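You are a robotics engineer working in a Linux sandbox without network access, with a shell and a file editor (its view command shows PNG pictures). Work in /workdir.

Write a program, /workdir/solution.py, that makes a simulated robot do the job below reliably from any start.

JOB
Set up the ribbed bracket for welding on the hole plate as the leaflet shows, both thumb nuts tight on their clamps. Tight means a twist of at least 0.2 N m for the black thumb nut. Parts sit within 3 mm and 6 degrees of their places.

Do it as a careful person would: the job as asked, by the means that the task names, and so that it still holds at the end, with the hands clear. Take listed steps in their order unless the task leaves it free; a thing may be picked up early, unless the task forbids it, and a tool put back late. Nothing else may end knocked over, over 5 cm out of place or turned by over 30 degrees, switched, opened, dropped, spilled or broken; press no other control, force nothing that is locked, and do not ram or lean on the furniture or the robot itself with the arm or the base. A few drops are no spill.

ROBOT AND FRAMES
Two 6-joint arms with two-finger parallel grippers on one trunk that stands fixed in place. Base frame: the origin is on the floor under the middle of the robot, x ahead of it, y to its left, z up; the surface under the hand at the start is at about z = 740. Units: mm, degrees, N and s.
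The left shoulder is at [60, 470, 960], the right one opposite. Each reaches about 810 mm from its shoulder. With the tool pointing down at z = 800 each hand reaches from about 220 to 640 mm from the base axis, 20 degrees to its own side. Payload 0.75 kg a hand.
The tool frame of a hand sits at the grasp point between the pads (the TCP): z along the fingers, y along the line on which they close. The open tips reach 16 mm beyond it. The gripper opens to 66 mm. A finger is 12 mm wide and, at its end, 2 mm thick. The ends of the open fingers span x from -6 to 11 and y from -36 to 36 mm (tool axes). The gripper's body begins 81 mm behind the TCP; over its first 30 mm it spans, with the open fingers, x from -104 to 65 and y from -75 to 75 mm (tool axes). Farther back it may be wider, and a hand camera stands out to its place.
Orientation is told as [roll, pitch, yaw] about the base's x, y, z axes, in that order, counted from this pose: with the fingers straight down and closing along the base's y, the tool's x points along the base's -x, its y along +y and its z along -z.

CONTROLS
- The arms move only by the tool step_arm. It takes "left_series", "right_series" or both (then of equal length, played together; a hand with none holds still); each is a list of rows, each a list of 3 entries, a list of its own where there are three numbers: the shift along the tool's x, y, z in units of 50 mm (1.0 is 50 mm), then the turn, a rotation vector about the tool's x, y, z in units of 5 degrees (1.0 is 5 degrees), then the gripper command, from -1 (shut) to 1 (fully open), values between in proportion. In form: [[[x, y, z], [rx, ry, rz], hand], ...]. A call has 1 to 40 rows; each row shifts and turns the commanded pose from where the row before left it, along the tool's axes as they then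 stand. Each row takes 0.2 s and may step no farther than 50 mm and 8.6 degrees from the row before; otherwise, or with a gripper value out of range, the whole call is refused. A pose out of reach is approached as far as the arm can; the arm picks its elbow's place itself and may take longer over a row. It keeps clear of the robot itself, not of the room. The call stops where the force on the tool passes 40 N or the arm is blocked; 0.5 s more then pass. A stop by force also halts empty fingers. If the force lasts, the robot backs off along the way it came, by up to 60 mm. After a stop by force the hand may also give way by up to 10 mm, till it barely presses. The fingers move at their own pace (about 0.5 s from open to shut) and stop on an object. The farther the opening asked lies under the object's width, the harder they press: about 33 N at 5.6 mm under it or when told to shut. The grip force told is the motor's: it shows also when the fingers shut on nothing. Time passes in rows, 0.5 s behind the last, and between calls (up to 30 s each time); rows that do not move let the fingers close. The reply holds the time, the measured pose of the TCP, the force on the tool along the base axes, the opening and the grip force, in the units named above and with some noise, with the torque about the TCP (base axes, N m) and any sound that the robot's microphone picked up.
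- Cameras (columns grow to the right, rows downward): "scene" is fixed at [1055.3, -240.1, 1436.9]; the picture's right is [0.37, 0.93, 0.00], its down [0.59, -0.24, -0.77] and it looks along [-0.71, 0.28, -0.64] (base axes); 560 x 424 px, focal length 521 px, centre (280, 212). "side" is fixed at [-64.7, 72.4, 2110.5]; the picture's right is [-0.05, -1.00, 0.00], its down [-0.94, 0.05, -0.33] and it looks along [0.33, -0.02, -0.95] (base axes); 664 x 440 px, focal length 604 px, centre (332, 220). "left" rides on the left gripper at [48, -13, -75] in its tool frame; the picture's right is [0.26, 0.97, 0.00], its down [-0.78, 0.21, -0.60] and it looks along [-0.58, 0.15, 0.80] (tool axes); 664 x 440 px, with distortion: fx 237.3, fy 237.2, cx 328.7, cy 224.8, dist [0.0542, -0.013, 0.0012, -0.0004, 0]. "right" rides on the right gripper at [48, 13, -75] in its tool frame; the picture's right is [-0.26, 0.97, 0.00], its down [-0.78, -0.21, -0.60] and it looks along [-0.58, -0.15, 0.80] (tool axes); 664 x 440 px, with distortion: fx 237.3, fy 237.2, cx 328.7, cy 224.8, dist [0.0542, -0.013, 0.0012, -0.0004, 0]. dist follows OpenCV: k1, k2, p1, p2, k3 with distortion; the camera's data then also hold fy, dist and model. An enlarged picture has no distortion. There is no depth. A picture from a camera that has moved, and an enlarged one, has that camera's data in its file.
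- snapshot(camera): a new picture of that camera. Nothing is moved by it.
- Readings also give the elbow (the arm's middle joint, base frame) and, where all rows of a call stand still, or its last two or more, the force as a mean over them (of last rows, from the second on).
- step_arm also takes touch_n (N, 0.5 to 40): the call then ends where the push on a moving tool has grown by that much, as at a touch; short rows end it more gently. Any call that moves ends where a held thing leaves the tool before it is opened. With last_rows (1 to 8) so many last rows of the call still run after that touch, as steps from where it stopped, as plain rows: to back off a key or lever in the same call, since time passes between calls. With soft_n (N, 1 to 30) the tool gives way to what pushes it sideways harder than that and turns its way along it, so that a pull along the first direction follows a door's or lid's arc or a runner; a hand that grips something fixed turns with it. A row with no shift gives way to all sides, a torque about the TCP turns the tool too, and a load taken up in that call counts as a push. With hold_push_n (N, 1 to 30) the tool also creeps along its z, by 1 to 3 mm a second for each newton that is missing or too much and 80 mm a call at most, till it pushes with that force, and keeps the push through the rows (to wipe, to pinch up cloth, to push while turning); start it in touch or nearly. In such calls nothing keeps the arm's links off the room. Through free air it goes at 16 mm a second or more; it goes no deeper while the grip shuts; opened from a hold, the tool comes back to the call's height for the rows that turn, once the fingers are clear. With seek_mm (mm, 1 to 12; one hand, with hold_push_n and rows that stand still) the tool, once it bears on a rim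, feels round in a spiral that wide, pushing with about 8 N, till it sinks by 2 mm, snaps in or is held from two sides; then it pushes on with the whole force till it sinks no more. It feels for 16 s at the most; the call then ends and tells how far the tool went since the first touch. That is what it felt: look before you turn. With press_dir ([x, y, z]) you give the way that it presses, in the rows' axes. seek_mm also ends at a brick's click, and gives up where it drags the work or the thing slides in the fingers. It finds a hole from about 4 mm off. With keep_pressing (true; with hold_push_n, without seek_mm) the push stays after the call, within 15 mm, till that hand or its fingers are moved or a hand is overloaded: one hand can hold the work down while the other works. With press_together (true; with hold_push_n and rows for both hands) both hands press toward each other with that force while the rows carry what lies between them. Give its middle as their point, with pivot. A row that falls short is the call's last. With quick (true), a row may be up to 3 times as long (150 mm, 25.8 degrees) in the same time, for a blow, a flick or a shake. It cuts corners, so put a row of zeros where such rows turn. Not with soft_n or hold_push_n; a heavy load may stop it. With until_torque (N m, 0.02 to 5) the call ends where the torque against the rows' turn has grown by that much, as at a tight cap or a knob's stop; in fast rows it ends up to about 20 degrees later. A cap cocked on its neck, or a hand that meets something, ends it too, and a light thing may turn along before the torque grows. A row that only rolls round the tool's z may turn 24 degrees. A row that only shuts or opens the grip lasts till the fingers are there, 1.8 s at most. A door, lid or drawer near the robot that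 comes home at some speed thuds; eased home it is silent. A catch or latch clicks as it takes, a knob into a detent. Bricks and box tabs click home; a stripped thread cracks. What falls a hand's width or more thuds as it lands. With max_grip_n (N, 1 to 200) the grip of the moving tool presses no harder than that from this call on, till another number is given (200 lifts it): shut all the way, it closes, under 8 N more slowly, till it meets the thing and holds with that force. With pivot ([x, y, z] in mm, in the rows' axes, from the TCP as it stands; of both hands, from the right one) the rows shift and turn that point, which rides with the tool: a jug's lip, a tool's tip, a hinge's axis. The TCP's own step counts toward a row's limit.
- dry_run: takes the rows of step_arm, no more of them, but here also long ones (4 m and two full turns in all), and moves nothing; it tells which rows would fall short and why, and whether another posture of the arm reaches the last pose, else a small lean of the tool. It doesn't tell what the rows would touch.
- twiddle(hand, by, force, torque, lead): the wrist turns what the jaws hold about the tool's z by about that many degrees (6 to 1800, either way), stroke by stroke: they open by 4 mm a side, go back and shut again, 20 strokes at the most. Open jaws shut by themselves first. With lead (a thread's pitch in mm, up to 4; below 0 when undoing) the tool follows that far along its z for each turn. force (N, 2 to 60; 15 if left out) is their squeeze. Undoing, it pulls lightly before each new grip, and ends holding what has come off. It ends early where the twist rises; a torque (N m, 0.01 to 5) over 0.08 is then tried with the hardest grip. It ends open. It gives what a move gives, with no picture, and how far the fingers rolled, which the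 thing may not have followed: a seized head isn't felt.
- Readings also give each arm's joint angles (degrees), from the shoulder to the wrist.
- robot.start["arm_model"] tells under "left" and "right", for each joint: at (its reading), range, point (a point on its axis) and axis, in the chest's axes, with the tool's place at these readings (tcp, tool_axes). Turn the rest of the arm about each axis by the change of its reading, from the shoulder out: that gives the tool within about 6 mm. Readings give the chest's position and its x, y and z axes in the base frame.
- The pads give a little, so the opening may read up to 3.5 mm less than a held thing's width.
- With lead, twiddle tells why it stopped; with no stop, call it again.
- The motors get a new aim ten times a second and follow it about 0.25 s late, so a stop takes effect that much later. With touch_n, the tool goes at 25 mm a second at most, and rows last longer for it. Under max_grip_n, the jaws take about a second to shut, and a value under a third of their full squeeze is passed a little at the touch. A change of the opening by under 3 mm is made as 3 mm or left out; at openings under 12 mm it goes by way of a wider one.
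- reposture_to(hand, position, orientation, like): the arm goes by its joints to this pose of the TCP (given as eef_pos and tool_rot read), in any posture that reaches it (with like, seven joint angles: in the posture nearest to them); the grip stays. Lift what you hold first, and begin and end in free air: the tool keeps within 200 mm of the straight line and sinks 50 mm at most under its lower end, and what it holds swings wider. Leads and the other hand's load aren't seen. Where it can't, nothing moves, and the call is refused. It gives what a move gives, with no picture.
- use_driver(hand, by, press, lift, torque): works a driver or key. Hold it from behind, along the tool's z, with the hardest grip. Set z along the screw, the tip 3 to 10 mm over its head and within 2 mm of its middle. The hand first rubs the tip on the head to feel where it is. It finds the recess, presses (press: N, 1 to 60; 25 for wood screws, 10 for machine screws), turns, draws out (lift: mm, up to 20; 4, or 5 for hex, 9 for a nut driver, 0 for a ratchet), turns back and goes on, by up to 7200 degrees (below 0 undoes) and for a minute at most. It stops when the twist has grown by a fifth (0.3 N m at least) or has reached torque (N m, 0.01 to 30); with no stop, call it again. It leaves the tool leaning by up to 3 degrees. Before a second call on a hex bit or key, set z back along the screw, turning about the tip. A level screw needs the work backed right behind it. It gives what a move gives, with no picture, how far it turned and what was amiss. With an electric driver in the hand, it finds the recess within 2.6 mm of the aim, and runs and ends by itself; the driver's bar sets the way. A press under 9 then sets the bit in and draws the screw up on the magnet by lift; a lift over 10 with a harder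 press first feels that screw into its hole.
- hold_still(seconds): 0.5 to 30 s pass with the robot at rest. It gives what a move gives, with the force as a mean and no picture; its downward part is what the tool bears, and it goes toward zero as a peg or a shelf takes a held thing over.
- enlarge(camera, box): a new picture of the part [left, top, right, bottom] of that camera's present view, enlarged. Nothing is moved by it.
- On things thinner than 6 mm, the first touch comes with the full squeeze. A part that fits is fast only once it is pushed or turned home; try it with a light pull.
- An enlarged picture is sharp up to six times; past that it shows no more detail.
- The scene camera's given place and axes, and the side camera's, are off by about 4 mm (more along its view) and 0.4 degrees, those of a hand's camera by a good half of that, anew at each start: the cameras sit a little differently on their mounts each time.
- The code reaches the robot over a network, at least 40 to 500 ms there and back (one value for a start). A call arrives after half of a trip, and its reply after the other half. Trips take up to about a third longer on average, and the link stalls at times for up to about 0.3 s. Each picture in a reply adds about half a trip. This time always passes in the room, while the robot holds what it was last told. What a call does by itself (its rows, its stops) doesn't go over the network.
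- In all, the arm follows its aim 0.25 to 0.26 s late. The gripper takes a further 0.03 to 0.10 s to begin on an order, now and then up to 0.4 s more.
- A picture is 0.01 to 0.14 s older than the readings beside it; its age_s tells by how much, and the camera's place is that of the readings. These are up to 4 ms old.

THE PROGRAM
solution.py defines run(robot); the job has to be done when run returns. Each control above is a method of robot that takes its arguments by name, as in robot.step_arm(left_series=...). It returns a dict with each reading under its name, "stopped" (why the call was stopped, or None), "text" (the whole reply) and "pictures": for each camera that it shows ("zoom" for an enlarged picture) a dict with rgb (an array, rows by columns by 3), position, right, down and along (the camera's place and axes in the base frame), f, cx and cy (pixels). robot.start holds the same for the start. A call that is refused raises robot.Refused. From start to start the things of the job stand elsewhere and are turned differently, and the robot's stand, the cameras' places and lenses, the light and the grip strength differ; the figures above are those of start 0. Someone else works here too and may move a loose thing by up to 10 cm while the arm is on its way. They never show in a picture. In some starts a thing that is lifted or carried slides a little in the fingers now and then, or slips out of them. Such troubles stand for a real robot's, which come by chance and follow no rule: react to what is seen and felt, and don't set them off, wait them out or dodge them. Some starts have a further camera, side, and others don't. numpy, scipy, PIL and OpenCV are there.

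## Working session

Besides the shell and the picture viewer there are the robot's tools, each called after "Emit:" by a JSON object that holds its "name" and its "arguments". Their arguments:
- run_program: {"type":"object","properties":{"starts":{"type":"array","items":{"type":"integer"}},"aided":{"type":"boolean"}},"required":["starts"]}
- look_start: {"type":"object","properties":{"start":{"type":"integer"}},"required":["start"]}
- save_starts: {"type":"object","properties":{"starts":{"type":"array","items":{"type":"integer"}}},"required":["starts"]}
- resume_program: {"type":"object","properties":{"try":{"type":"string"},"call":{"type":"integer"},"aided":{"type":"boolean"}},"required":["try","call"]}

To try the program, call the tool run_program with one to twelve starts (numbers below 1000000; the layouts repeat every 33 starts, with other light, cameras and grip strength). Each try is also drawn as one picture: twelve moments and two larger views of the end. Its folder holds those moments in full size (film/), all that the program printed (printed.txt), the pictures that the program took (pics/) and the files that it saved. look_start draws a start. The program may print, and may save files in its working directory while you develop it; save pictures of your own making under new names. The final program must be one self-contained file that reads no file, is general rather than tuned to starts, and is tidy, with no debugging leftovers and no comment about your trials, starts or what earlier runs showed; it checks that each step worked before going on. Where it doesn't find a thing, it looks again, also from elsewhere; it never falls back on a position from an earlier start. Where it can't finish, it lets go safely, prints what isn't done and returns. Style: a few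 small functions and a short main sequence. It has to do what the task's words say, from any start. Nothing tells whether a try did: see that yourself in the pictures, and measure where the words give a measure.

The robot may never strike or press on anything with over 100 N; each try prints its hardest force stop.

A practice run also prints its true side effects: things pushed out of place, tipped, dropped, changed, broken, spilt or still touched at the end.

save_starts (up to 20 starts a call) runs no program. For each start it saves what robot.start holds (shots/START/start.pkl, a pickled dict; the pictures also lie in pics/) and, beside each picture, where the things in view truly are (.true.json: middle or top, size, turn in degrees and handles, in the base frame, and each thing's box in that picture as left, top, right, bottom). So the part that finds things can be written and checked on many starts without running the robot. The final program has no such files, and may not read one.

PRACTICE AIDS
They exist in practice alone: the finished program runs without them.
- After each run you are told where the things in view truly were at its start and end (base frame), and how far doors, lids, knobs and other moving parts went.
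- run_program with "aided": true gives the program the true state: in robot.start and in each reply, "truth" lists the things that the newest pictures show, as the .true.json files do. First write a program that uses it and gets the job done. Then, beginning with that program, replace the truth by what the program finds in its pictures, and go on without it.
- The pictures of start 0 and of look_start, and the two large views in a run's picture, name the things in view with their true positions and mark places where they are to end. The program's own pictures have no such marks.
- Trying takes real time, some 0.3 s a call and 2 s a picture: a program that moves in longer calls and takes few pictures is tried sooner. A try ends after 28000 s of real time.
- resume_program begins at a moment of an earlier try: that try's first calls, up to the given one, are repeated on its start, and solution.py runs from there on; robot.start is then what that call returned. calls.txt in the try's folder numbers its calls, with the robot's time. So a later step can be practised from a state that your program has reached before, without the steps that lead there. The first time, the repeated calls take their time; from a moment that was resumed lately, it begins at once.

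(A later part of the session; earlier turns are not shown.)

```bash
cd /workdir && cat src/e_cell.py src/g_plan.py
```

```text
# ---------------------------------------------------------------- the work cell: room, ways and viewpoints

SIGHT = unit(np.array([-0.3, 0, 1]))  # a ray of the hand's camera that passes well clear of the fingers
ATTITUDES = (turn(2, np.arange(0, 360, 15))[:, None, None] @ turn(1, np.arange(1, 82, 10))[:, None]
             @ turn(2, np.arange(0, 360, 30)) @ DOWN).reshape(-1, 4, 4)
ROBOT_STAND = [(0, 0, 368, 2000, 835), (60, 470, 270, 260, 870), (60, -470, 270, 260, 870)]  # base frame: x, y, sizes, top
BULGES = [np.array([0, -lift - 0.55 * pull, 0.5 * lift + pull, 0, 0.5 * lift - 0.45 * pull, 0])
          for lift in (0, 10, 22) for pull in (0, 15, 40)]


class Relief:
    """The heights of all that stands on the table, on a grid of 1 mm; loose things may reach up to the floor anywhere."""
    LOW, SIZE, MARGINS = np.array([-460, -620]), np.array([800, 1240]), (0, 2, 4, 7, 12)

    def __init__(self, bodies, base, floor):
        heights = np.full(self.SIZE, TABLE, np.float32)
        stand = [(*apply(base, (x, y, 0))[:2], length, width, top + base[2, 3] - TABLE) for x, y, length, width, top in ROBOT_STAND]
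        for x, y, length, width, height in FURNITURE + stand:
            (x0, x1), (y0, y1) = self.index(outline(length, width, 0, x, y)[[2, 0]])
            heights[x0:x1 + 1, y0:y1 + 1] = TABLE + height
        for shape, pose in bodies:
            points = apply(pose, shape.solid)
            np.maximum.at(heights, self.index(points), points[:, 2] + 0.2)
        self.levels = [cv2.morphologyEx(heights, cv2.MORPH_CLOSE, np.ones((3, 3)))]
        for grow in np.diff(self.MARGINS):
            self.levels.append(cv2.dilate(self.levels[-1], cv2.getStructuringElement(cv2.MORPH_ELLIPSE, (2 * grow + 1,) * 2)))
        self.wide = np.maximum(cv2.dilate(heights, np.ones((81, 81))), floor)

    def index(self, points):
        return tuple(np.moveaxis((points[..., :2] - self.LOW + 0.5).clip(0, self.SIZE - 1).astype(int), -1, 0))

    def height(self, points, level=0):
        return self.levels[level][self.index(points)]

    def room(self, points):
        """How far each point is from the nearest thing, up to 12 mm; below zero inside one."""
        index, inner = self.index(points), (-np.inf, *self.MARGINS)
        return np.min([np.maximum(points[..., 2] - level[index], least + 0.9) for level, least in zip(self.levels, inner)], 0).clip(None, 12)

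    def too_low(self, centres, radii):
        """By how much balls must rise to pass safely over everything."""
        return (self.wide[self.index(centres)] + radii + 3 - centres[..., 2]).max(-1).clip(0)


def into_leaflet(centres, radii=0.0):
    """How deep balls reach into the space where the leaflet may lean."""
    x, y, z = np.moveaxis(centres, -1, 0)
    return (np.min([(x - 160) * 0.866 - (z - TABLE) * 0.5, 300 - abs(y), 260 - z], 0) + radii).max(-1).clip(0)


class Cell:
    """The two arms and all that is known of the parts."""

    def __init__(self, robot):
        self.robot, self.arms = robot, [Arm(robot, "left"), Arm(robot, "right")]
        self.arms[0].other, self.arms[1].other = self.arms[::-1]
        self.parts = [Part(kind) for kind, places in LEAFLET for _ in places]
        self.phantoms = {}

    def lying(self, *but):
        """The parts that are known to lie or stand somewhere."""
        return [part for part in self.parts if part.pose is not None and part not in (*but, *(arm.part for arm in self.arms))]

    def fixture(self, *but):
        return [(HOLE_PLATE, SAME)] + [part.body for part in self.lying(*but) if part.place is not None]

    def bodies(self, *but):
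        return [(HOLE_PLATE, SAME)] + [part.body for part in self.lying(*but)]

    def relief(self, *but, also=()):
        floor = TABLE + max((part.kind.height for part in self.parts if part.place is None), default=0)
        return Relief([*self.bodies(*but), *also], motion(self.arms[0].errors[:6]) @ self.arms[0].base, floor)

    def too_near(self, arm, q):
        """By how much postures of an arm come too near the other arm."""
        (centres, radii), (others, other_radii) = arm.balls(q), arm.other.balls(arm.other.q)
        return (radii[:, None] + other_radii + 20 - norm(centres[..., None, :] - others, axis=-1)).max((-1, -2)).clip(0)

    def way(self, arm, tool):
        """Paths up, across and down to a pose of the tool, no higher over things than need be."""
        relief, shares = self.relief(), np.linspace(0, 1, 41)[:, None]
        arcs = within_range(arm.q + shares * (arm.solve(tool) - arm.q) + np.sin(np.pi * shares) * np.array(BULGES)[:, None])
        balls = arm.balls(arcs)
        too_low = relief.too_low(*balls)
        best = np.argmin((too_low / 200 + into_leaflet(*balls) + self.too_near(arm, arcs)).sum(1) + norm(BULGES, axis=1))
        tools = arm.frames(arcs[best])[:, 6]
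        along = np.r_[0, np.cumsum(norm(np.diff(tools[:, :3, 3], axis=0), axis=1))]
        tools[:, 2, 3] += (too_low[best] - 0.6 * abs(along - along[:, None])).max(1)
        return [within_range(path) for path in (arm.line(arm.pose, tools[0]), arm.solve(tools), arm.line(tools[-1], tool))]

    def rise(self, arm):
        """Lift a hand clear of everything, and make sure of its commanded pose."""
        rise = self.way(arm, arm.pose)[0]
        arm.follow(paced(rise, 15), free=False)
        if not arm.in_step:
            arm.reposture(rise[-1])

    def travel(self, arm, tool, polite=False):
        """Bring the tool to a pose; the other arm is parked first, unless this one is to be polite."""
        if not polite:
            self.park(arm.other)
        if not arm.in_step:
            self.rise(arm)
        arm.follow(np.vstack([paced(path, 45 if arm.part is None else 30) for path in self.way(arm, tool)]))

    def park(self, arm):
        if abs(arm.q - PARKED).max() > 3:
            self.travel(arm, arm.frames(PARKED)[6], polite=True)

    def viewpoint(self, arm, target, distances, dislike):
        """A pose of the tool from which its camera sees the target, or None; dislike(rays, postures) ranks them."""
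        tools, rays = np.repeat(ATTITUDES, len(distances), 0), np.repeat(ATTITUDES[:, :3, :3] @ SIGHT, len(distances), 0)
        further = np.tile(distances, len(ATTITUDES))
        tools[:, :3, 3] = target - tools[:, :3, :3] @ arm.mount[:3, 3] - further[:, None] * rays
        q = arm.solve(tools)
        cost = strain(q) + dislike(rays, q) + abs(further - distances[0]) / 60 + abs(q - arm.q).max(1) / 60
        best = np.argsort(cost)[:min(np.isfinite(cost).sum(), 600)]
        balls = arm.balls(q[best])
        clear = self.relief().too_low(*balls) + into_leaflet(balls[0], balls[1] + 15) + self.too_near(arm, q[best]) == 0
        return tools[best[clear][0]] if clear.any() else None

    def look(self, arm, points):
        """A view of the points from where the hand is."""
        picture = arm.picture(points)
        return View(picture, arm.pose @ arm.mount, arm.blocks()[:len(FINGER_BLOCKS)] + arm.other.blocks())

    def go_and_look(self, arm, points, distances, dislike):
        self.park(arm.other)
        tool = self.viewpoint(arm, points.mean(0), distances, dislike)
        if tool is None:
            return None
        try:
            self.travel(arm, tool)
        except Mishap:
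            self.rise(arm)
            return None
        return self.look(arm, points)


def looking_down(rays, q):
    return angle(rays, -UP) / 10


def looking_along(way, roll=None):
    return lambda rays, q: angle(rays, unit(np.array(way))) / 8 + (0 if roll is None else abs(q[:, 5] - roll) / 20)


# ---------------------------------------------------------------- finding the station and learning the arms

def station_views(cell, area):
    """Views in the base frame and how far off they may be: from the fixed cameras first, then from the hands."""
    for camera in ("scene", "side"):
        if camera in cell.robot.start["pictures"]:
            pose = camera_pose(cell.robot.start["pictures"][camera])
            yield View(picture_of(cell.robot, camera, pose, area), pose), doubt(6, (0.5, 0.5, 3))
    for arm in cell.arms:
        view = cell.go_and_look(arm, apply(arm.base, area), (420, 480), looking_down)
        cell.park(arm)
        if view:
            view.pose = inv(arm.base) @ view.pose
            yield view, doubt(15, 3)


def find_station(cell):
    """Find the hole plate roughly, and so the station's frame."""
    spots = grid((380, -220), (660, 180), 8, 765)
    for view, spread in station_views(cell, np.c_[outline(420, 690, 0, 520, -20), [765] * 4]):
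        guesses = [pose for _, pose in sweep(view, HOLE_PLATE, turn(2, np.arange(-12, 13, 4)), spots, 8)[:4]]
        found, guess = max(((fit(view, [(HOLE_PLATE, g)], g[:3, 3], spread), g) for g in guesses), key=lambda pair: pair[0].score)
        note("station", "", found, view, [(HOLE_PLATE, guess)])  #D
        if found.score > 0.42:
            pose = found.motion @ guess
            for arm in cell.arms:
                arm.base = inv(shift(*pose[:3, 3]) @ turn(2, rotvec(pose[:3, :3])[2]))
            return
    raise Mishap("the hole plate was not found")


def calibrate(cell, arm):
    """Learn the arm's errors by looking at the hole plate from several sides."""
    side, seen = -arm.side, 0
    looks = [((0.2, 0.2 * side, -1), None, 300), ((0.3, 0.3 * side, -1), 80 * side, 240), ((0.4, side, -0.7), None, 330),
             ((1, 0.1 * side, -0.8), -70 * side, 260), ((0.1, 0.5 * side, -1), -150 * side, 230),
             ((0.5, 0.5 * side, -1), None, 200), ((0.3, 0, -1), None, 380), ((0, 0.6 * side, -1), None, 380)]
    for way, roll, distance in looks:
        distances = (distance, distance + 60, distance + 120) if seen else (360, 420)
        view = cell.go_and_look(arm, HOLE_PLATE.corners * (1.05 if seen else 1.3), distances, looking_along(way, roll))
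        seen += bool(view and arm.register(view, cell.fixture()))
        if seen == 6:
            break
    if seen < 3:
        raise Mishap(f"the {arm.name} hand's camera does not make out the hole plate")


def wake_up(cell):
    for arm in cell.arms:
        arm.reposture(PARKED)
        arm.grip(OPEN)
        for waist in (10, 20, -10, 0):
            if arm.find_fingertips():
                break
            arm.reposture(PARKED + [waist * arm.side, 0, 0, 0, -waist, 0])
    find_station(cell)


def survey_views(cell, arm):
    """Views from above that cover the arm's half of the table."""
    for x, y in SURVEY_SPOTS:
        view = cell.go_and_look(arm, np.c_[outline(210, 290, 0, x, y * arm.side), [TABLE] * 4], (330, 400, 480), looking_down)
        if view:
            yield view
# ---------------------------------------------------------------- planning grasps and routes

HOVER = 45.0
DETOUR = 6.0  # what it counts for to change hands, or to set a part down on the way
PROBES = np.array([turn(2, yaw) @ turn(1, pitch) @ DOWN @ shift(*[5 * np.sign(pitch), 0, 0] - TIP) for yaw in range(0, 360, 15)
                   for pitch in (-50, -40, -30, -20, 20, 30, 40, 50)])  # the shut fingertips' lowest edge at the origin


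def tool_costs(arm, tools, openings, relief):
    """What speaks against each pose of the tool: a lean, awkward joints and, given a relief, little room."""
    lean = angle(tools[..., :3, 2], -UP)
    costs = np.where(lean < 60, (lean / 35) ** 2, np.inf)
    good = np.isfinite(costs)
    costs[good] += (strain(arm.solve(tools[good])) + strain(arm.solve(shift(0, 0, HOVER) @ tools[good]))) / 2
    good = np.isfinite(costs)
    if relief and good.any():
        openings, tools = np.broadcast_to(openings, good.shape)[good], tools[good]
        room = np.concatenate([(relief.room(apply(tools[k:k + 100], gripper_skin(openings[k:k + 100]))) - SKIN_ROOM).min(1)
                               for k in range(0, len(tools), 100)])
        costs[good] += np.where(room > 0.3, 3 * ramp(-room, -4, 0) ** 2, np.inf) + into_leaflet(*arm.balls(arm.solve(tools))) / 15
    return costs


def grasp_costs(arm, kind, pose, grasps, relief=None, side=0):
    """For each grasp of a part in a pose, the least cost over the part's symmetries, and that pose of the tool.

    With a side, the whole gripper has to keep to that half of the part.
    """
    local, openings = kind.turns[:, None] @ [grasp.pose for grasp in grasps], [grasp.opening for grasp in grasps]
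    costs = tool_costs(arm, pose @ local, openings, relief)
    if side:
        costs[(side * apply(local, HULL)[..., 0]).min(-1) < 2.5] = np.inf
    if kind is NUT and pose[2, 3] > 10:
        costs = np.max([np.roll(costs, -k, 0) for k in range(-4, 1)], 0)
    best = costs.argmin(0), np.arange(len(grasps))
    return costs[best], pose @ local[best]


def pick_cost(cell, kind, pose, relief):
    """What speaks against taking a part from a pose, for the better arm."""
    return min((grasp_costs(arm, kind, pose, kind.grasps, relief)[0] + kind.costs).min() for arm in cell.arms)


def finish_costs(cell, arm, part, place, grasps):
    """The costs and the poses of the tool for letting a part go in its place."""
    relief = cell.relief(part, also=[(part.kind.shape, place)])
    costs, tools = grasp_costs(arm, part.kind, shift(0, 0, part.kind.drop) @ place, grasps, relief)
    return costs, shift(0, 0, -part.kind.drop) @ tools


def built_before(kind):
    """The bodies that stand on the hole plate by the time a kind of part is due."""
    return [(earlier.shape, place) for earlier, places in itertools.takewhile(lambda step: step[0] is not kind, LEAFLET) for place in places]


def hemmed_in(cell, part):
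    """Whether what is built before a part is due would make it hard to take from where it lies."""
    now, later = (pick_cost(cell, part.kind, part.pose, cell.relief(also=also)) for also in ([], built_before(part.kind)))
    return later > 5 and later >= now + 2


def meeting_poses(arm, kind):
    """Poses low over the table in which a large part can pass from the arm to the other one."""
    middle = apply(arm.base, np.zeros(3))[1]
    return [shift(x, middle + y, 50) @ turn(2, yaw - 90 * arm.side) for x in (-170, -140, -110) for y in (-50, 0, 50)
            for yaw in range(-40, 41, 20) if kind.shape.radius > 35]


def resting_poses(cell, part, arm):
    """Poses on free spots of the table in front of the robot."""
    kind, relief, spots = part.kind, cell.relief(part), apply(arm.base, grid((270, -200), (560, 201), 12))
    spots[:, 2] = TABLE
    for rest in kind.rests:
        for yaw in [0] if spins_freely(kind, rest) else range(0, 360, 45):
            attitude = turn(2, yaw) @ rest
            corners = apply(attitude, thinned(kind.shape.solid, 60))
            covered = spots[:, None] + np.vstack([corners, corners + 12 * unit(corners)])
            free = spots[((relief.height(covered, -1) <= TABLE) & (covered[..., 0] > TABLE_AREA[0, 0] + 25)).all(1)]
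            for ideal in apply(arm.base, [(360, 0, 740), (400, 120, 740), (400, -120, 740)]) if len(free) else ():
                yield shift(*free[norm(free - ideal, axis=1).argmin()]) @ attitude


class Leg:
    """A planned move of a part by one arm with one grasp, as far as the pose `end` of the tool."""

    def __init__(self, cost, arm=None, grasp=None, end=None, then=None):
        self.cost, self.arm, self.grasp, self.end, self.then = cost, arm, grasp, end, then


def detour(cell, part, arm, grasps, so_far, finishes, aloft, pose, relief):
    """The best way on by a stopover, aloft or on the table, for an arm that holds a part in one of the grasps."""
    kind = part.kind
    costs, tools = grasp_costs(arm, kind, pose, grasps, relief, -aloft)
    best, onward = np.argmin(so_far + costs), np.inf
    for taker in [arm.other] if aloft else cell.arms:
        useful = np.flatnonzero(np.isfinite(finishes[taker]))
        if len(useful) and np.isfinite(so_far + costs).any():
            takes, _ = grasp_costs(taker, kind, pose, [kind.grasps[k] for k in useful], relief, aloft)
            onward = min(onward, (takes + finishes[taker][useful]).min())
    rolls = 0 if aloft or np.allclose(pose[2, :3], kind.rests[0][2, :3]) and kind not in (WEB, RIB) else DETOUR
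    return Leg(DETOUR + rolls + so_far[best] + costs[best] + onward, arm, grasps[best], tools[best], "hand over" if aloft else "set down")


def best_detour(cell, part, place, options, to_beat):
    """The best move to a stopover on the way to the place; with no place, to where the part is easy to take again."""
    kind, best = part.kind, to_beat
    finishes = {arm: kind.costs + (0 if place is None else finish_costs(cell, arm, part, place, kind.grasps)[0]) for arm in cell.arms}
    trials = [(*option, finishes, False, pose) for option in options for pose in resting_poses(cell, part, option[0])]
    trials += [(*option, finishes, True, pose) for option in options for pose in meeting_poses(option[0], kind) if place is not None]
    bounds = np.array([detour(cell, part, *trial, None).cost for trial in trials])
    for k in np.argsort(bounds)[:25]:
        if bounds[k] + 1 < best.cost:
            leg = detour(cell, part, *trials[k], cell.relief(part, also=[(kind.shape, trials[k][-1]), *built_before(kind)]))
            best = min(best, leg, key=lambda leg: leg.cost)
    return best


def best_leg(cell, part, place, options):
    """The best next move, out of options (arm, grasps, their costs so far): to the part's place or to a stopover."""
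    best = Leg(np.inf)
    for arm, grasps, so_far in options if place is not None else ():
        costs, tools = finish_costs(cell, arm, part, place, grasps)
        k = np.argmin(so_far + costs)
        best = min(best, Leg(so_far[k] + costs[k], arm, grasps[k], tools[k], "fit"), key=lambda leg: leg.cost)
    if best.cost > DETOUR + 4 and not engaged(part, place):
        best = best_detour(cell, part, place, options, best)
    return best if best.arm or place is None else best_leg(cell, part, None, options)


def plan_carry(cell, arm, place):
    """The next leg for the part that an arm holds."""
    return best_leg(cell, arm.part, place, [(arm, [arm.grasp.slipped(inv(arm.hold))], np.zeros(1))])


def plan_pick(cell, part, place, arms, side=0):
    """The first leg for a part that one of the arms has yet to take, and the pose of the tool that takes it."""
    kind, relief, options, tools = part.kind, cell.relief(part, also=[part.body]), [], {}
    for arm in arms:
        costs, poses = grasp_costs(arm, kind, part.pose, kind.grasps, relief, side)
        costs += kind.costs + part.failures * RANDOM.random(len(costs))
        useful = np.flatnonzero(np.isfinite(costs))
        tools.update({(arm, kind.grasps[k]): poses[k] for k in useful})
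        if len(useful):
            options.append((arm, [kind.grasps[k] for k in useful], costs[useful]))
    leg = best_leg(cell, part, place, options) if options else Leg(np.inf)
    return leg, tools.get((leg.arm, leg.grasp))


def towed(kind, pose, hole, pull):
    """Where a part ends up when it is pulled along by a hole: its other end trails."""
    lever = 1.7 * (hole - apply(pose, kind.shape.middle)) * [1, 1, 0]
    skew = np.arctan2(np.cross(lever, pull)[2], lever @ pull)
    swing = np.degrees(skew - 2 * np.arctan(np.tan(skew / 2) * np.exp(-norm(pull) / norm(lever)))) if norm(lever) > 30 else 0
    return motion(np.r_[pull, 0, 0, swing], hole) @ pose


def slide_cost(kind, poses, relief):
    """What speaks against sliding a part through the poses: things in its way, or coming off what bears it."""
    points = apply(np.array(poses), thinned(kind.shape.solid, 400))
    blocked, borne = (relief.height(points, 2) > points[..., 2] + 3).sum(1), (relief.height(points) > points[..., 2] - 3).sum(1)
    leaflet = into_leaflet(points)
    return np.inf if blocked.max() > blocked[0] or leaflet.max() > leaflet[0] else 5 * max(1 - borne.min() / max(borne[0], 1), 0)


def tows_from(cell, kind, pose, relief):
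    """Ways to pull a part on from a pose: the cost, where it ends up, and (arm, pose of the tool, hole, pull)."""
    for hole, way, length in itertools.product(apply(pose, kind.holes), circle(2)[::2], (15, 30, 50, 85)):
        pulls = np.outer(np.linspace(0, length, 6), [*way, 0])
        poses = [towed(kind, pose, hole, pull) for pull in pulls]
        cost = slide_cost(kind, poses, relief) + length / 50
        if np.isfinite(cost):
            tools = np.array([shift(*hole + pull) @ PROBES for pull in pulls[[0, -1]]])
            costs = np.array([tool_costs(arm, tools, 0, relief).max(0) for arm in cell.arms])
            arm, probe = np.unravel_index(costs.argmin(), costs.shape)
            if np.isfinite(costs.min()):
                yield cost + costs.min() / 2, poses[-1], (cell.arms[arm], tools[0, probe], hole, pulls[-1])


def plan_tow(cell, part):
    """If a part is very hard to take, the first of up to three pulls that get it to a better spot."""
    kind, relief, chains, plan = part.kind, cell.relief(part), [(0, part.pose, None)], None
    to_beat = pick_cost(cell, kind, part.pose, cell.relief()) + min(part.failures, 3) - DETOUR
    for pulls in range(3):
        if to_beat < 5 + 3 * pulls or part.pose[2, 2] < 0.9:
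            break
        chains = [(so_far + 1 + cost + part.failures * RANDOM.random(), end, first or tow)
                  for so_far, pose, first in chains for cost, end, tow in tows_from(cell, kind, pose, relief)]
        for so_far, end, first in chains:
            if so_far < to_beat and (total := so_far + pick_cost(cell, kind, end, relief)) < to_beat:
                to_beat, plan = total, first
        chains = [chains[k] for k in RANDOM.permutation(len(chains))[:20]]
    return plan
```

```bash
cd /workdir && cat src/h_job.py
```

```text
# ---------------------------------------------------------------- picking up

def surroundings(kind, poses, margin):
    """Points around a part in each of the poses, for a picture to take in."""
    corners = np.vstack([apply(pose, kind.shape.corners) for pose in poses])
    return np.vstack([corners + (x, y, 0) for x, y in outline(2 * margin, 2 * margin)])


def look_closely(cell, arm, part):
    """How a lying part has to be moved to where the hand's camera sees it; a part that is not there is lost."""
    kind = part.kind
    view = cell.look(arm, surroundings(kind, [part.pose], 22))
    for sideways in (3, 9):
        spread = resting_doubt(kind, part.pose, sideways)
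        spread[2, 2] += 2
        found = fit(view, [part.body], part.middle, spread, cell.bodies(part))
        note("close", kind.name, found, view, [part.body], cell.bodies(part))  #D
        if found.score > 0.45 and found.count > 40:
            part.pose = found.motion @ part.pose
            return found.motion
    if part is not arm.other.part:
        cell.phantoms.setdefault(kind, []).append(part.middle)
        part.lose()
    raise Mishap(f"the {kind.name} is not where it was seen")


def come_over(cell, arm, part, tool):
    """Bring the open hand over a pose at a part and look; tells where that pose is, as the camera sees the part."""
    arm.opening = OPEN
    cell.travel(arm, shift(0, 0, HOVER) @ tool, polite=part is arm.other.part)
    for _ in range(3):
        before, tool = tool, look_closely(cell, arm, part) @ tool
        if norm(gap(before, tool)) < 7:
            break
        arm.move(shift(0, 0, HOVER) @ tool)
    if not np.isfinite(tool_costs(arm, tool[None], 0, None)[0]):
        raise Mishap(f"the {part.kind.name} has to be taken in another way")
    return tool


def take_hold(cell, arm, part, grasp, tool):
    """Go down on a part and close the fingers on it."""
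    tool, arm.opening = come_over(cell, arm, part, tool), grasp.opening
    clearance = apply(part.pose, part.kind.shape.corners)[:, 2].max() - apply(tool, TIP)[2] + 7
    arm.settle(shift(0, 0, clearance) @ tool, TIP[None], 1.5, 4)
    if arm.settle(tool, TIP[None], 1.5, 1.5, free=False) > 2.5:
        raise Mishap(f"the fingers do not get down to the {part.kind.name}")
    if apply(tool, HULL)[:, 2].min() < TABLE + 2.5:
        arm.move(shift(0, 0, -4) @ tool, 4, free=False)
    arm.grip(0)
    note("gripped", arm.name, arm.width, grasp.width, gap(tool, arm.pose))  #D
    if not max(grasp.width / 2, grasp.width - 5) < arm.width < grasp.width + 2:
        arm.grip(grasp.opening)
        raise Mishap(f"the fingers missed the {part.kind.name}")
    arm.grasp = grasp
    arm.take_part(part, shift(0, -gap(SAME, inv(arm.pose) @ tool)[1], 0) @ inv(arm.pose) @ part.pose)


def hold_doubts(arm):
    """Doubts on how a part sits in the hand: as it was taken, slid down or swung between the pads, or anyhow."""
    closing = arm.pose[:3, 1]
    level = unit(np.cross(closing, UP))
    axes = frame(np.c_[level, closing, np.cross(level, closing)])
    return doubt((1, 0.6, 1), (0.5, 1.5, 0.6), axes), doubt((1.5, 0.6, 5), (0.6, 6, 0.8), axes), doubt((7, 1, 7), (3, 15, 3), axes)


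def watch(cell, arm, place=None):
    """Measure how the part sits in the hand; near its place, the camera is first set right on the fixture."""
    kind, fixture, pose = arm.part.kind, cell.fixture(arm.part), arm.pose @ arm.hold
    view = cell.look(arm, surroundings(kind, [pose], 14) if place is None else surroundings(kind, [pose, place], 50 - kind.shape.radius / 3))
    if place is not None:
        arm.register(view, fixture, [(kind.shape, pose)])
    body, fits = (kind.shape, arm.pose @ arm.first_hold), []
    for spread in hold_doubts(arm):
        if len(fits) < 2 or max(found.score for found in fits) < 0.6:
            fits.append(fit(view, [body], arm.pose[:3, 3], spread, fixture))
            note("held", kind.name, fits[-1], view, [body], fixture)  #D
    found = max(fits, key=lambda found: found.score - 0.04 * fits.index(found))
    if found.score < 0.4:
        raise Mishap(f"the {kind.name} is not to be made out in the hand")
    arm.part.pose = found.motion @ body[1]
    arm.hold = inv(arm.pose) @ arm.part.pose
    if found is not fits[0]:
        arm.first_hold = arm.hold


def let_go(arm):
    """Leave the held part where it is."""
    arm.forget_part()
    arm.relax()
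    arm.grip(arm.grasp.opening)


def withdraw(arm):
    arm.move(shift(0, 0, HOVER) @ arm.pose, 15, free=False)


def lift(cell, arm):
    """Take the weight of the part in the hand, from the table or from the other hand."""
    if arm.part is arm.other.part:
        arm.load = arm.part.kind.mass
        arm.relax()
        let_go(arm.other)
        withdraw(arm.other)
        cell.park(arm.other)
    else:
        start, arm.load = arm.pose, arm.part.kind.mass
        arm.move(shift(0, 0, 35) @ start, 10, free=False)
    watch(cell, arm)


def tow(cell, part, arm, tool, hole, pull):
    """Pull a part along, with the shut fingertips pressed into a hole of it."""
    note("tow", part.kind.name, arm.name, hole, pull, round(angle(tool[:3, 2], -UP)))  #D
    hole = apply(inv(part.pose), hole)
    tool = come_over(cell, arm, part, tool)
    arm.grip(0)
    arm.settle(shift(0, 0, 7) @ tool, TIP[None], 1, 2.5)
    arm.lead(paced(arm.line(arm.pose, shift(0, 0, -3) @ tool), 4), press=3)
    start = aim = arm.pose
    note("probe", gap(tool, arm.pose))  #D
    with suppress(Halt):
        for most in (norm(pull), 25, 15):
            missing = (pull - gap(start, arm.pose)[:3]) * [1, 1, 0]
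            before, aim = aim, shift(*missing * min(1, most / norm(missing))) @ aim
            arm.lead(paced(arm.line(before, aim), 5), press=4)
            note("towed", gap(start, arm.pose))  #D
        arm.relax()
    part.pose = towed(part.kind, part.pose, apply(part.pose, hole), gap(start, arm.pose)[:3] * [1, 1, 0])
    withdraw(arm)


# ---------------------------------------------------------------- putting down and fitting

def tool_over(arm, place, height):
    """The pose of the tool that has the held part at a height over its place."""
    return shift(0, 0, height) @ nearest_twin(arm.part.kind, place, arm.pose @ arm.hold) @ inv(arm.hold)


def height_over(arm, place):
    return apply(arm.pose @ arm.hold, arm.part.kind.shape.middle)[2] - apply(place, arm.part.kind.shape.middle)[2]


def line_up(cell, arm, place, height):
    """Hold the part at a height right over its place, as the camera sees it."""
    kind = arm.part.kind
    for _ in range(2):
        watch(cell, arm, place)
        arm.settle(tool_over(arm, place, height), apply(arm.hold, kind.shape.corners), kind.play, 2.5, free=height > kind.entry + 2)


def release_height(cell, arm, place):
    """How far over its place the part has to be let go for the fingertips to stay clear."""
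    skins = gripper_skin(np.array([arm.grasp.width, arm.grasp.opening]))[:, SKIN[:, 2] > 0]
    tips = apply(tool_over(arm, place, 0), skins.reshape(-1, 3))
    return float(np.clip((cell.relief(arm.part).height(tips, 1) + 0.5 - tips[:, 2]).max(), 0, arm.part.kind.drop))


def sink(arm, place, end, most):
    """Lower the part step by step to a height over its place, or till it trails the hand's aim by the most allowed."""
    aim = height = height_over(arm, place)
    while height > end + 1.2 and height - aim < most - 1:
        aim = max(aim - 10, end - 3) if height - aim < 2.5 else max(aim - 5, height - most)
        arm.move(tool_over(arm, place, aim), 6, free=False)
        height = height_over(arm, place)
        note("sink", arm.part.kind.name, end, aim, height, gap(tool_over(arm, place, height), arm.pose))  #D
    return height <= end + 1.2


def insert(cell, arm, place):
    """Lower the part into its place; where it catches, ease it up, line it up anew and try a little aside."""
    kind = arm.part.kind
    for tries in range(6):
        height = min(height_over(arm, place) + 4.5, kind.entry + 5)
        if tries:
            arm.move(tool_over(arm, place, height), 6, free=False)
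        line_up(cell, arm, place, height)
        end, aside = release_height(cell, arm, place), 0.3 * tries * kind.play * circle(2)[RANDOM.integers(40)]
        if sink(arm, shift(*aside, 0) @ place, end, 9 + 2 * tries) and kind.entry > 10:
            return
        watch(cell, arm, place)
        sideways, upward = misfit(kind, arm.part.pose, shift(0, 0, end / 2) @ place)
        note("inserted", kind.name, sideways, upward, end)  #D
        if upward < 2.2 + end / 2 and sideways < 3:
            return
    raise Mishap(f"the {kind.name} does not go in")


def look_at_place(cell, arm, part, place):
    """Measure how a part that has been let go sits at its place; if it is not there, it is lost."""
    kind, others = part.kind, cell.fixture(part)
    view = cell.look(arm, surroundings(kind, [place], 50 - kind.shape.radius / 3))
    twin = nearest_twin(kind, place, part.pose)
    arm.register(view, others, [(kind.shape, twin)])
    spread = doubt((1, 1, 2), (1.5, 1.5, 0.01 if spins_freely(kind, place) else 2))
    poses = [twin] + [part.pose] * (not sits(part, place))
    found, pose = max(((fit(view, [(kind.shape, pose)], apply(pose, kind.shape.middle), spread, others), pose) for pose in poses),
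                      key=lambda pair: pair[0].score)
    note("confirm", kind.name, found, view, [(kind.shape, pose)], others)  #D
    part.pose = found.motion @ pose
    note("confirmed", kind.name, np.array(misfit(kind, part.pose, place)), truth(kind))  #D
    if found.score < 0.4:
        part.lose()
        raise Mishap(f"the {kind.name} is not to be seen in its place")


def seat(cell, arm, place):
    """Get the held part from over its place into it, let go and check; a part that is well in is not pulled out again."""
    part = arm.part
    try:
        insert(cell, arm, place)
    except Mishap as mishap:
        note("CAUGHT", mishap)  #D
        if not arm.part or height_over(arm, place) > max(part.kind.entry - 6, 1.2):
            raise
    let_go(arm)
    withdraw(arm)
    arm.grip(OPEN)
    look_at_place(cell, arm, part, place)
    if not sits(part, place):
        raise Mishap(f"the {part.kind.name} does not sit in its place")


def set_down(cell, arm, tool):
    cell.travel(arm, shift(0, 0, 25) @ tool)
    arm.move(shift(0, 0, -5) @ tool, 5, free=False)
    let_go(arm)
    withdraw(arm)


# ---------------------------------------------------------------- the thumb nuts

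SEATED_TWIST = 0.17  # N m; a nut that resists like this twice running has been pulled up till the pads slip on it


def stroke_of(cell, arm, place):
    """The longest clockwise turn about the stud through the tool's pose: poses 5 degrees apart, and the present one's index."""
    tools, middle = place @ turn(2, np.arange(300, -301, -5)) @ inv(place) @ tool_over(arm, place, 0), 60
    costs, elbow = tool_costs(arm, tools, arm.grasp.opening, cell.relief(arm.part)), arm.solve(tools)[:, 2]
    barred = np.flatnonzero(np.r_[True, (costs > min(costs[middle], 8) + 3) | (elbow < min(elbow[middle] - 4, 42)), True]) - 1
    first, last = barred[barred < middle].max() + 1, barred[barred > middle].min()
    if last - first < 6:
        raise Mishap("the hand has no room to turn the thumb nut")
    return tools[first:last], middle - first


def wind(arm, tools, pieces, twists):
    """Turn the held nut through the poses, piece by piece, and add the twists felt; it ends early when the nut is seated."""
    with suppress(Halt):
        for piece in np.array_split(tools, min(pieces, len(tools))):
            path = paced(np.vstack([arm.q, arm.solve(piece)]), 30)
            arm.lead(path, press=1.5)
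            twists.append((path[-1, 5] - arm.q[5]) / GIVE[5] / -arm.pose[2, 2])
            note("wind", twists[-1], arm.twist, arm.width, gap(piece[-1], arm.pose))  #D
            if min(twists[-2:]) > SEATED_TWIST:
                break


def swing_back(arm, part, tools):
    """Take the open fingers back round the nut through the poses, and grip it anew."""
    path = paced(np.vstack([arm.q, arm.solve(tools)]), 30)
    stirred = arm.stirred(path)
    try:
        arm.lead(path)
        arm.learn(path[-1], stirred)
    except Halt:
        arm.follow(paced(path[norm(path - arm.q, axis=1).argmin() - len(path) - 1:], 10))
    arm.settle(tools[-1], TIP[None], 3, 2.5)
    arm.grip(0)
    arm.take_part(part, inv(arm.pose) @ part.pose)


def screw(cell, arm, place, degrees):
    """Turn the held nut down its stud stroke by stroke, by so many degrees or till it is tight; then let go."""
    part, (stroke, at), twists = arm.part, stroke_of(cell, arm, place), [0]
    height, arm.load = min(height_over(arm, place), NUT.entry), 0.0
    arm.move(shift(0, 0, height - 5) @ stroke[at], 4, free=False)
    note("nut", height_over(arm, place), len(stroke), at, gap(shift(0, 0, height) @ stroke[at], arm.pose))  #D
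    while True:
        near = height < 2.2 or twists[-1] > SEATED_TWIST
        wind(arm, shift(0, 0, height - 1) @ stroke[at:], max(2, len(stroke) // 8) if near else 1, twists)
        degrees, at, reached = degrees - 5 * (len(stroke) - at), 0, norm(stroke[:, :3, 1] - arm.pose[:3, 1], axis=1).argmin()
        let_go(arm)
        look_at_place(cell, arm, part, shift(0, 0, height) @ place)
        height = part.pose[2, 3] - place[2, 3]
        note("stroke", height, degrees, np.array(twists[-3:]))  #D
        if not engaged(part, place):
            raise Mishap("the thumb nut is not on its stud")
        part.tight = min(twists[-2:]) > SEATED_TWIST and height < 2
        if part.tight or degrees <= 0:
            break
        if min(twists[-5:]) > SEATED_TWIST:
            raise Mishap("the thumb nut sticks on its stud")
        swing_back(arm, part, shift(0, 0, height) @ stroke[reached::-1])
    withdraw(arm)
    arm.in_step = False


# ---------------------------------------------------------------- the job

SEARCH_ORDER = (WEB, RIB, FOOT, TOP, COPPER, CLAMP, PIN, NUT, BOSS)
MOST_FAILURES = 9


def survey(cell):
    """Look over the whole table for the parts that are lost."""
    views = []
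    for arm in cell.arms:
        views += survey_views(cell, arm)
    for apart in (True, False):
        for kind in SEARCH_ORDER:
            identify(cell, kind, views, TABLE_AREA, apart)
    note("found", [(p.kind.name, None if p.pose is None else p.middle.round().tolist()) for p in cell.parts if p.place is None])  #D


def search(cell, part, place):
    """Look for a lost part around where it was last, and then everywhere."""
    if part.last_pose is not None:
        spot = apply(part.last_pose, part.kind.shape.middle) * [1, 1, 0]
        arm = min(cell.arms, key=lambda arm: norm(apply(arm.base @ arm.shoulder, np.zeros(3)) - spot))
        arm.opening, area = OPEN, np.c_[outline(240, 240, 0, *spot[:2]), np.zeros(4)]
        ways = (0, 0, -1), (0.5, 0, -1), (0, -0.5 * arm.side, -1)
        views = list(filter(None, (cell.go_and_look(arm, area, (300, 380, 460), looking_along(way)) for way in ways)))
        for apart in (True, False):
            identify(cell, part.kind, views, area[[2, 0], :2], apart, [pose for pose in (place, part.last_pose) if pose is not None])
    if part.pose is None:
        survey(cell)
    if part.pose is None:
        cell.phantoms.pop(part.kind, None)
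        raise Mishap(f"a {part.kind.name} is not to be found")


def pick_up(cell, part, place, arms, side=0):
    """Take a part with one of the arms; one that is on its mate already is worked home from there."""
    leg, tool = plan_pick(cell, part, place, arms, side)
    note("plan", part.kind.name, leg.cost, leg.arm and (leg.arm.name, leg.then, leg.grasp.point, leg.grasp.width, round(angle(tool[:3, 2], -UP)), round(angle(leg.end[:3, 2], -UP))))  #D
    if not leg.arm:
        raise Mishap(f"no hand can take the {part.kind.name}")
    take_hold(cell, leg.arm, part, leg.grasp, tool)
    if part.kind is NUT and engaged(part, place):
        screw(cell, leg.arm, place, 3000)
    elif engaged(part, place) and part.failures % 4:
        leg.arm.load = part.kind.mass
        seat(cell, leg.arm, place)
    else:
        lift(cell, leg.arm)


def carry_on(cell, arm, place):
    """Take the held part one leg further on its way to its place."""
    part, leg = arm.part, plan_carry(cell, arm, place)
    note("leg", part.kind.name, leg.cost, leg.then)  #D
    if not leg.arm:
        raise Mishap(f"the {part.kind.name} cannot be brought to its place")
    if leg.then == "set down":
        set_down(cell, arm, leg.end)
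    elif leg.then == "hand over":
        cell.travel(arm, leg.end)
        watch(cell, arm)
        pick_up(cell, part, place, [arm.other], side=-np.sign(inv(arm.hold)[0, 3]))
    else:
        cell.travel(arm, shift(0, 0, part.kind.entry + 14) @ leg.end)
        if part.kind is NUT:
            line_up(cell, arm, place, NUT.entry + 5)
            screw(cell, arm, place, 200)
        else:
            seat(cell, arm, place)


def put_aside(cell, arm):
    """Leave the held part on a free spot of the table, or else as low as the hand gets where it is."""
    tool = plan_carry(cell, arm, None).end
    if tool is None:
        corners = apply(arm.pose @ arm.hold, arm.part.kind.shape.corners)
        points = np.vstack([corners, apply(arm.pose, gripper_skin(arm.grasp.opening))])
        tool = shift(0, 0, (cell.relief(arm.part).height(points, 2) - points[:, 2]).max() + 3) @ arm.pose
    set_down(cell, arm, tool)


def recover(cell, give_up_hold):
    """After a mishap, get both hands clear of things."""
    for arm in sorted(cell.arms, key=lambda arm: arm.load):
        with suppress(Mishap):
            if arm.part and not arm.load:
                let_go(arm)
            cell.rise(arm)
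            if arm.part and give_up_hold:
                put_aside(cell, arm)


def has_arrived(cell, part, place):
    if place is None:
        return not hemmed_in(cell, part)
    return part.tight if part.kind is NUT else sits(part, place)


def bring(cell, part, place):
    """Get a part into its place, or with no place out into the open, whatever happens on the way."""
    trouble = "it takes too many steps"
    for _ in range(30):
        holder = next((arm for arm in cell.arms if arm.part is part), None)
        try:
            if holder:
                carry_on(cell, holder, place)
            elif part.pose is None:
                search(cell, part, place)
            elif has_arrived(cell, part, place):
                return
            elif not engaged(part, place) and (plan := plan_tow(cell, part)):
                tow(cell, part, *plan)
            else:
                pick_up(cell, part, place, cell.arms)
        except Mishap as mishap:
            note("MISHAP", mishap, truth(part.kind))  #D
            part.failures, trouble = part.failures + 1, mishap
            if part.failures > MOST_FAILURES:
                break
            recover(cell, give_up_hold=part.failures % 2 == 0)
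    raise Mishap(f"a {part.kind.name} could not be fitted: {trouble}")


def install(cell, kind, place):
    """Fit a part of the kind in the place, taking the parts from right to left as the places are."""
    spare = [part for part in cell.parts if part.kind is kind and part.place is None]
    part = min(spare, key=lambda part: np.inf if part.pose is None else part.middle[1])
    bring(cell, part, place)
    part.place, part.pose = place, part.pose if kind is CLAMP else nearest_twin(kind, place, part.pose)


def prepare(cell):
    """Learn the arms, find all parts, and fetch the small ones that the bracket would hem in."""
    wake_up(cell)
    for arm in cell.arms:
        calibrate(cell, arm)
    survey(cell)
    for part in cell.lying():
        if part.kind in (CLAMP, NUT, BOSS):
            bring(cell, part, None)


def run(robot):
    cell = Cell(robot)
    try:
        prepare(cell)
        for kind, places in LEAFLET:
            for place in places:
                install(cell, kind, place)
    except Mishap as mishap:
        print(f"Stopped, as {mishap}. Not fitted:", ", ".join(part.kind.name for part in cell.parts if part.place is None))
        note("GAVE UP", mishap)  #D
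        recover(cell, give_up_hold=True)
    for arm in cell.arms:
        with suppress(Mishap):
            cell.park(arm)
```

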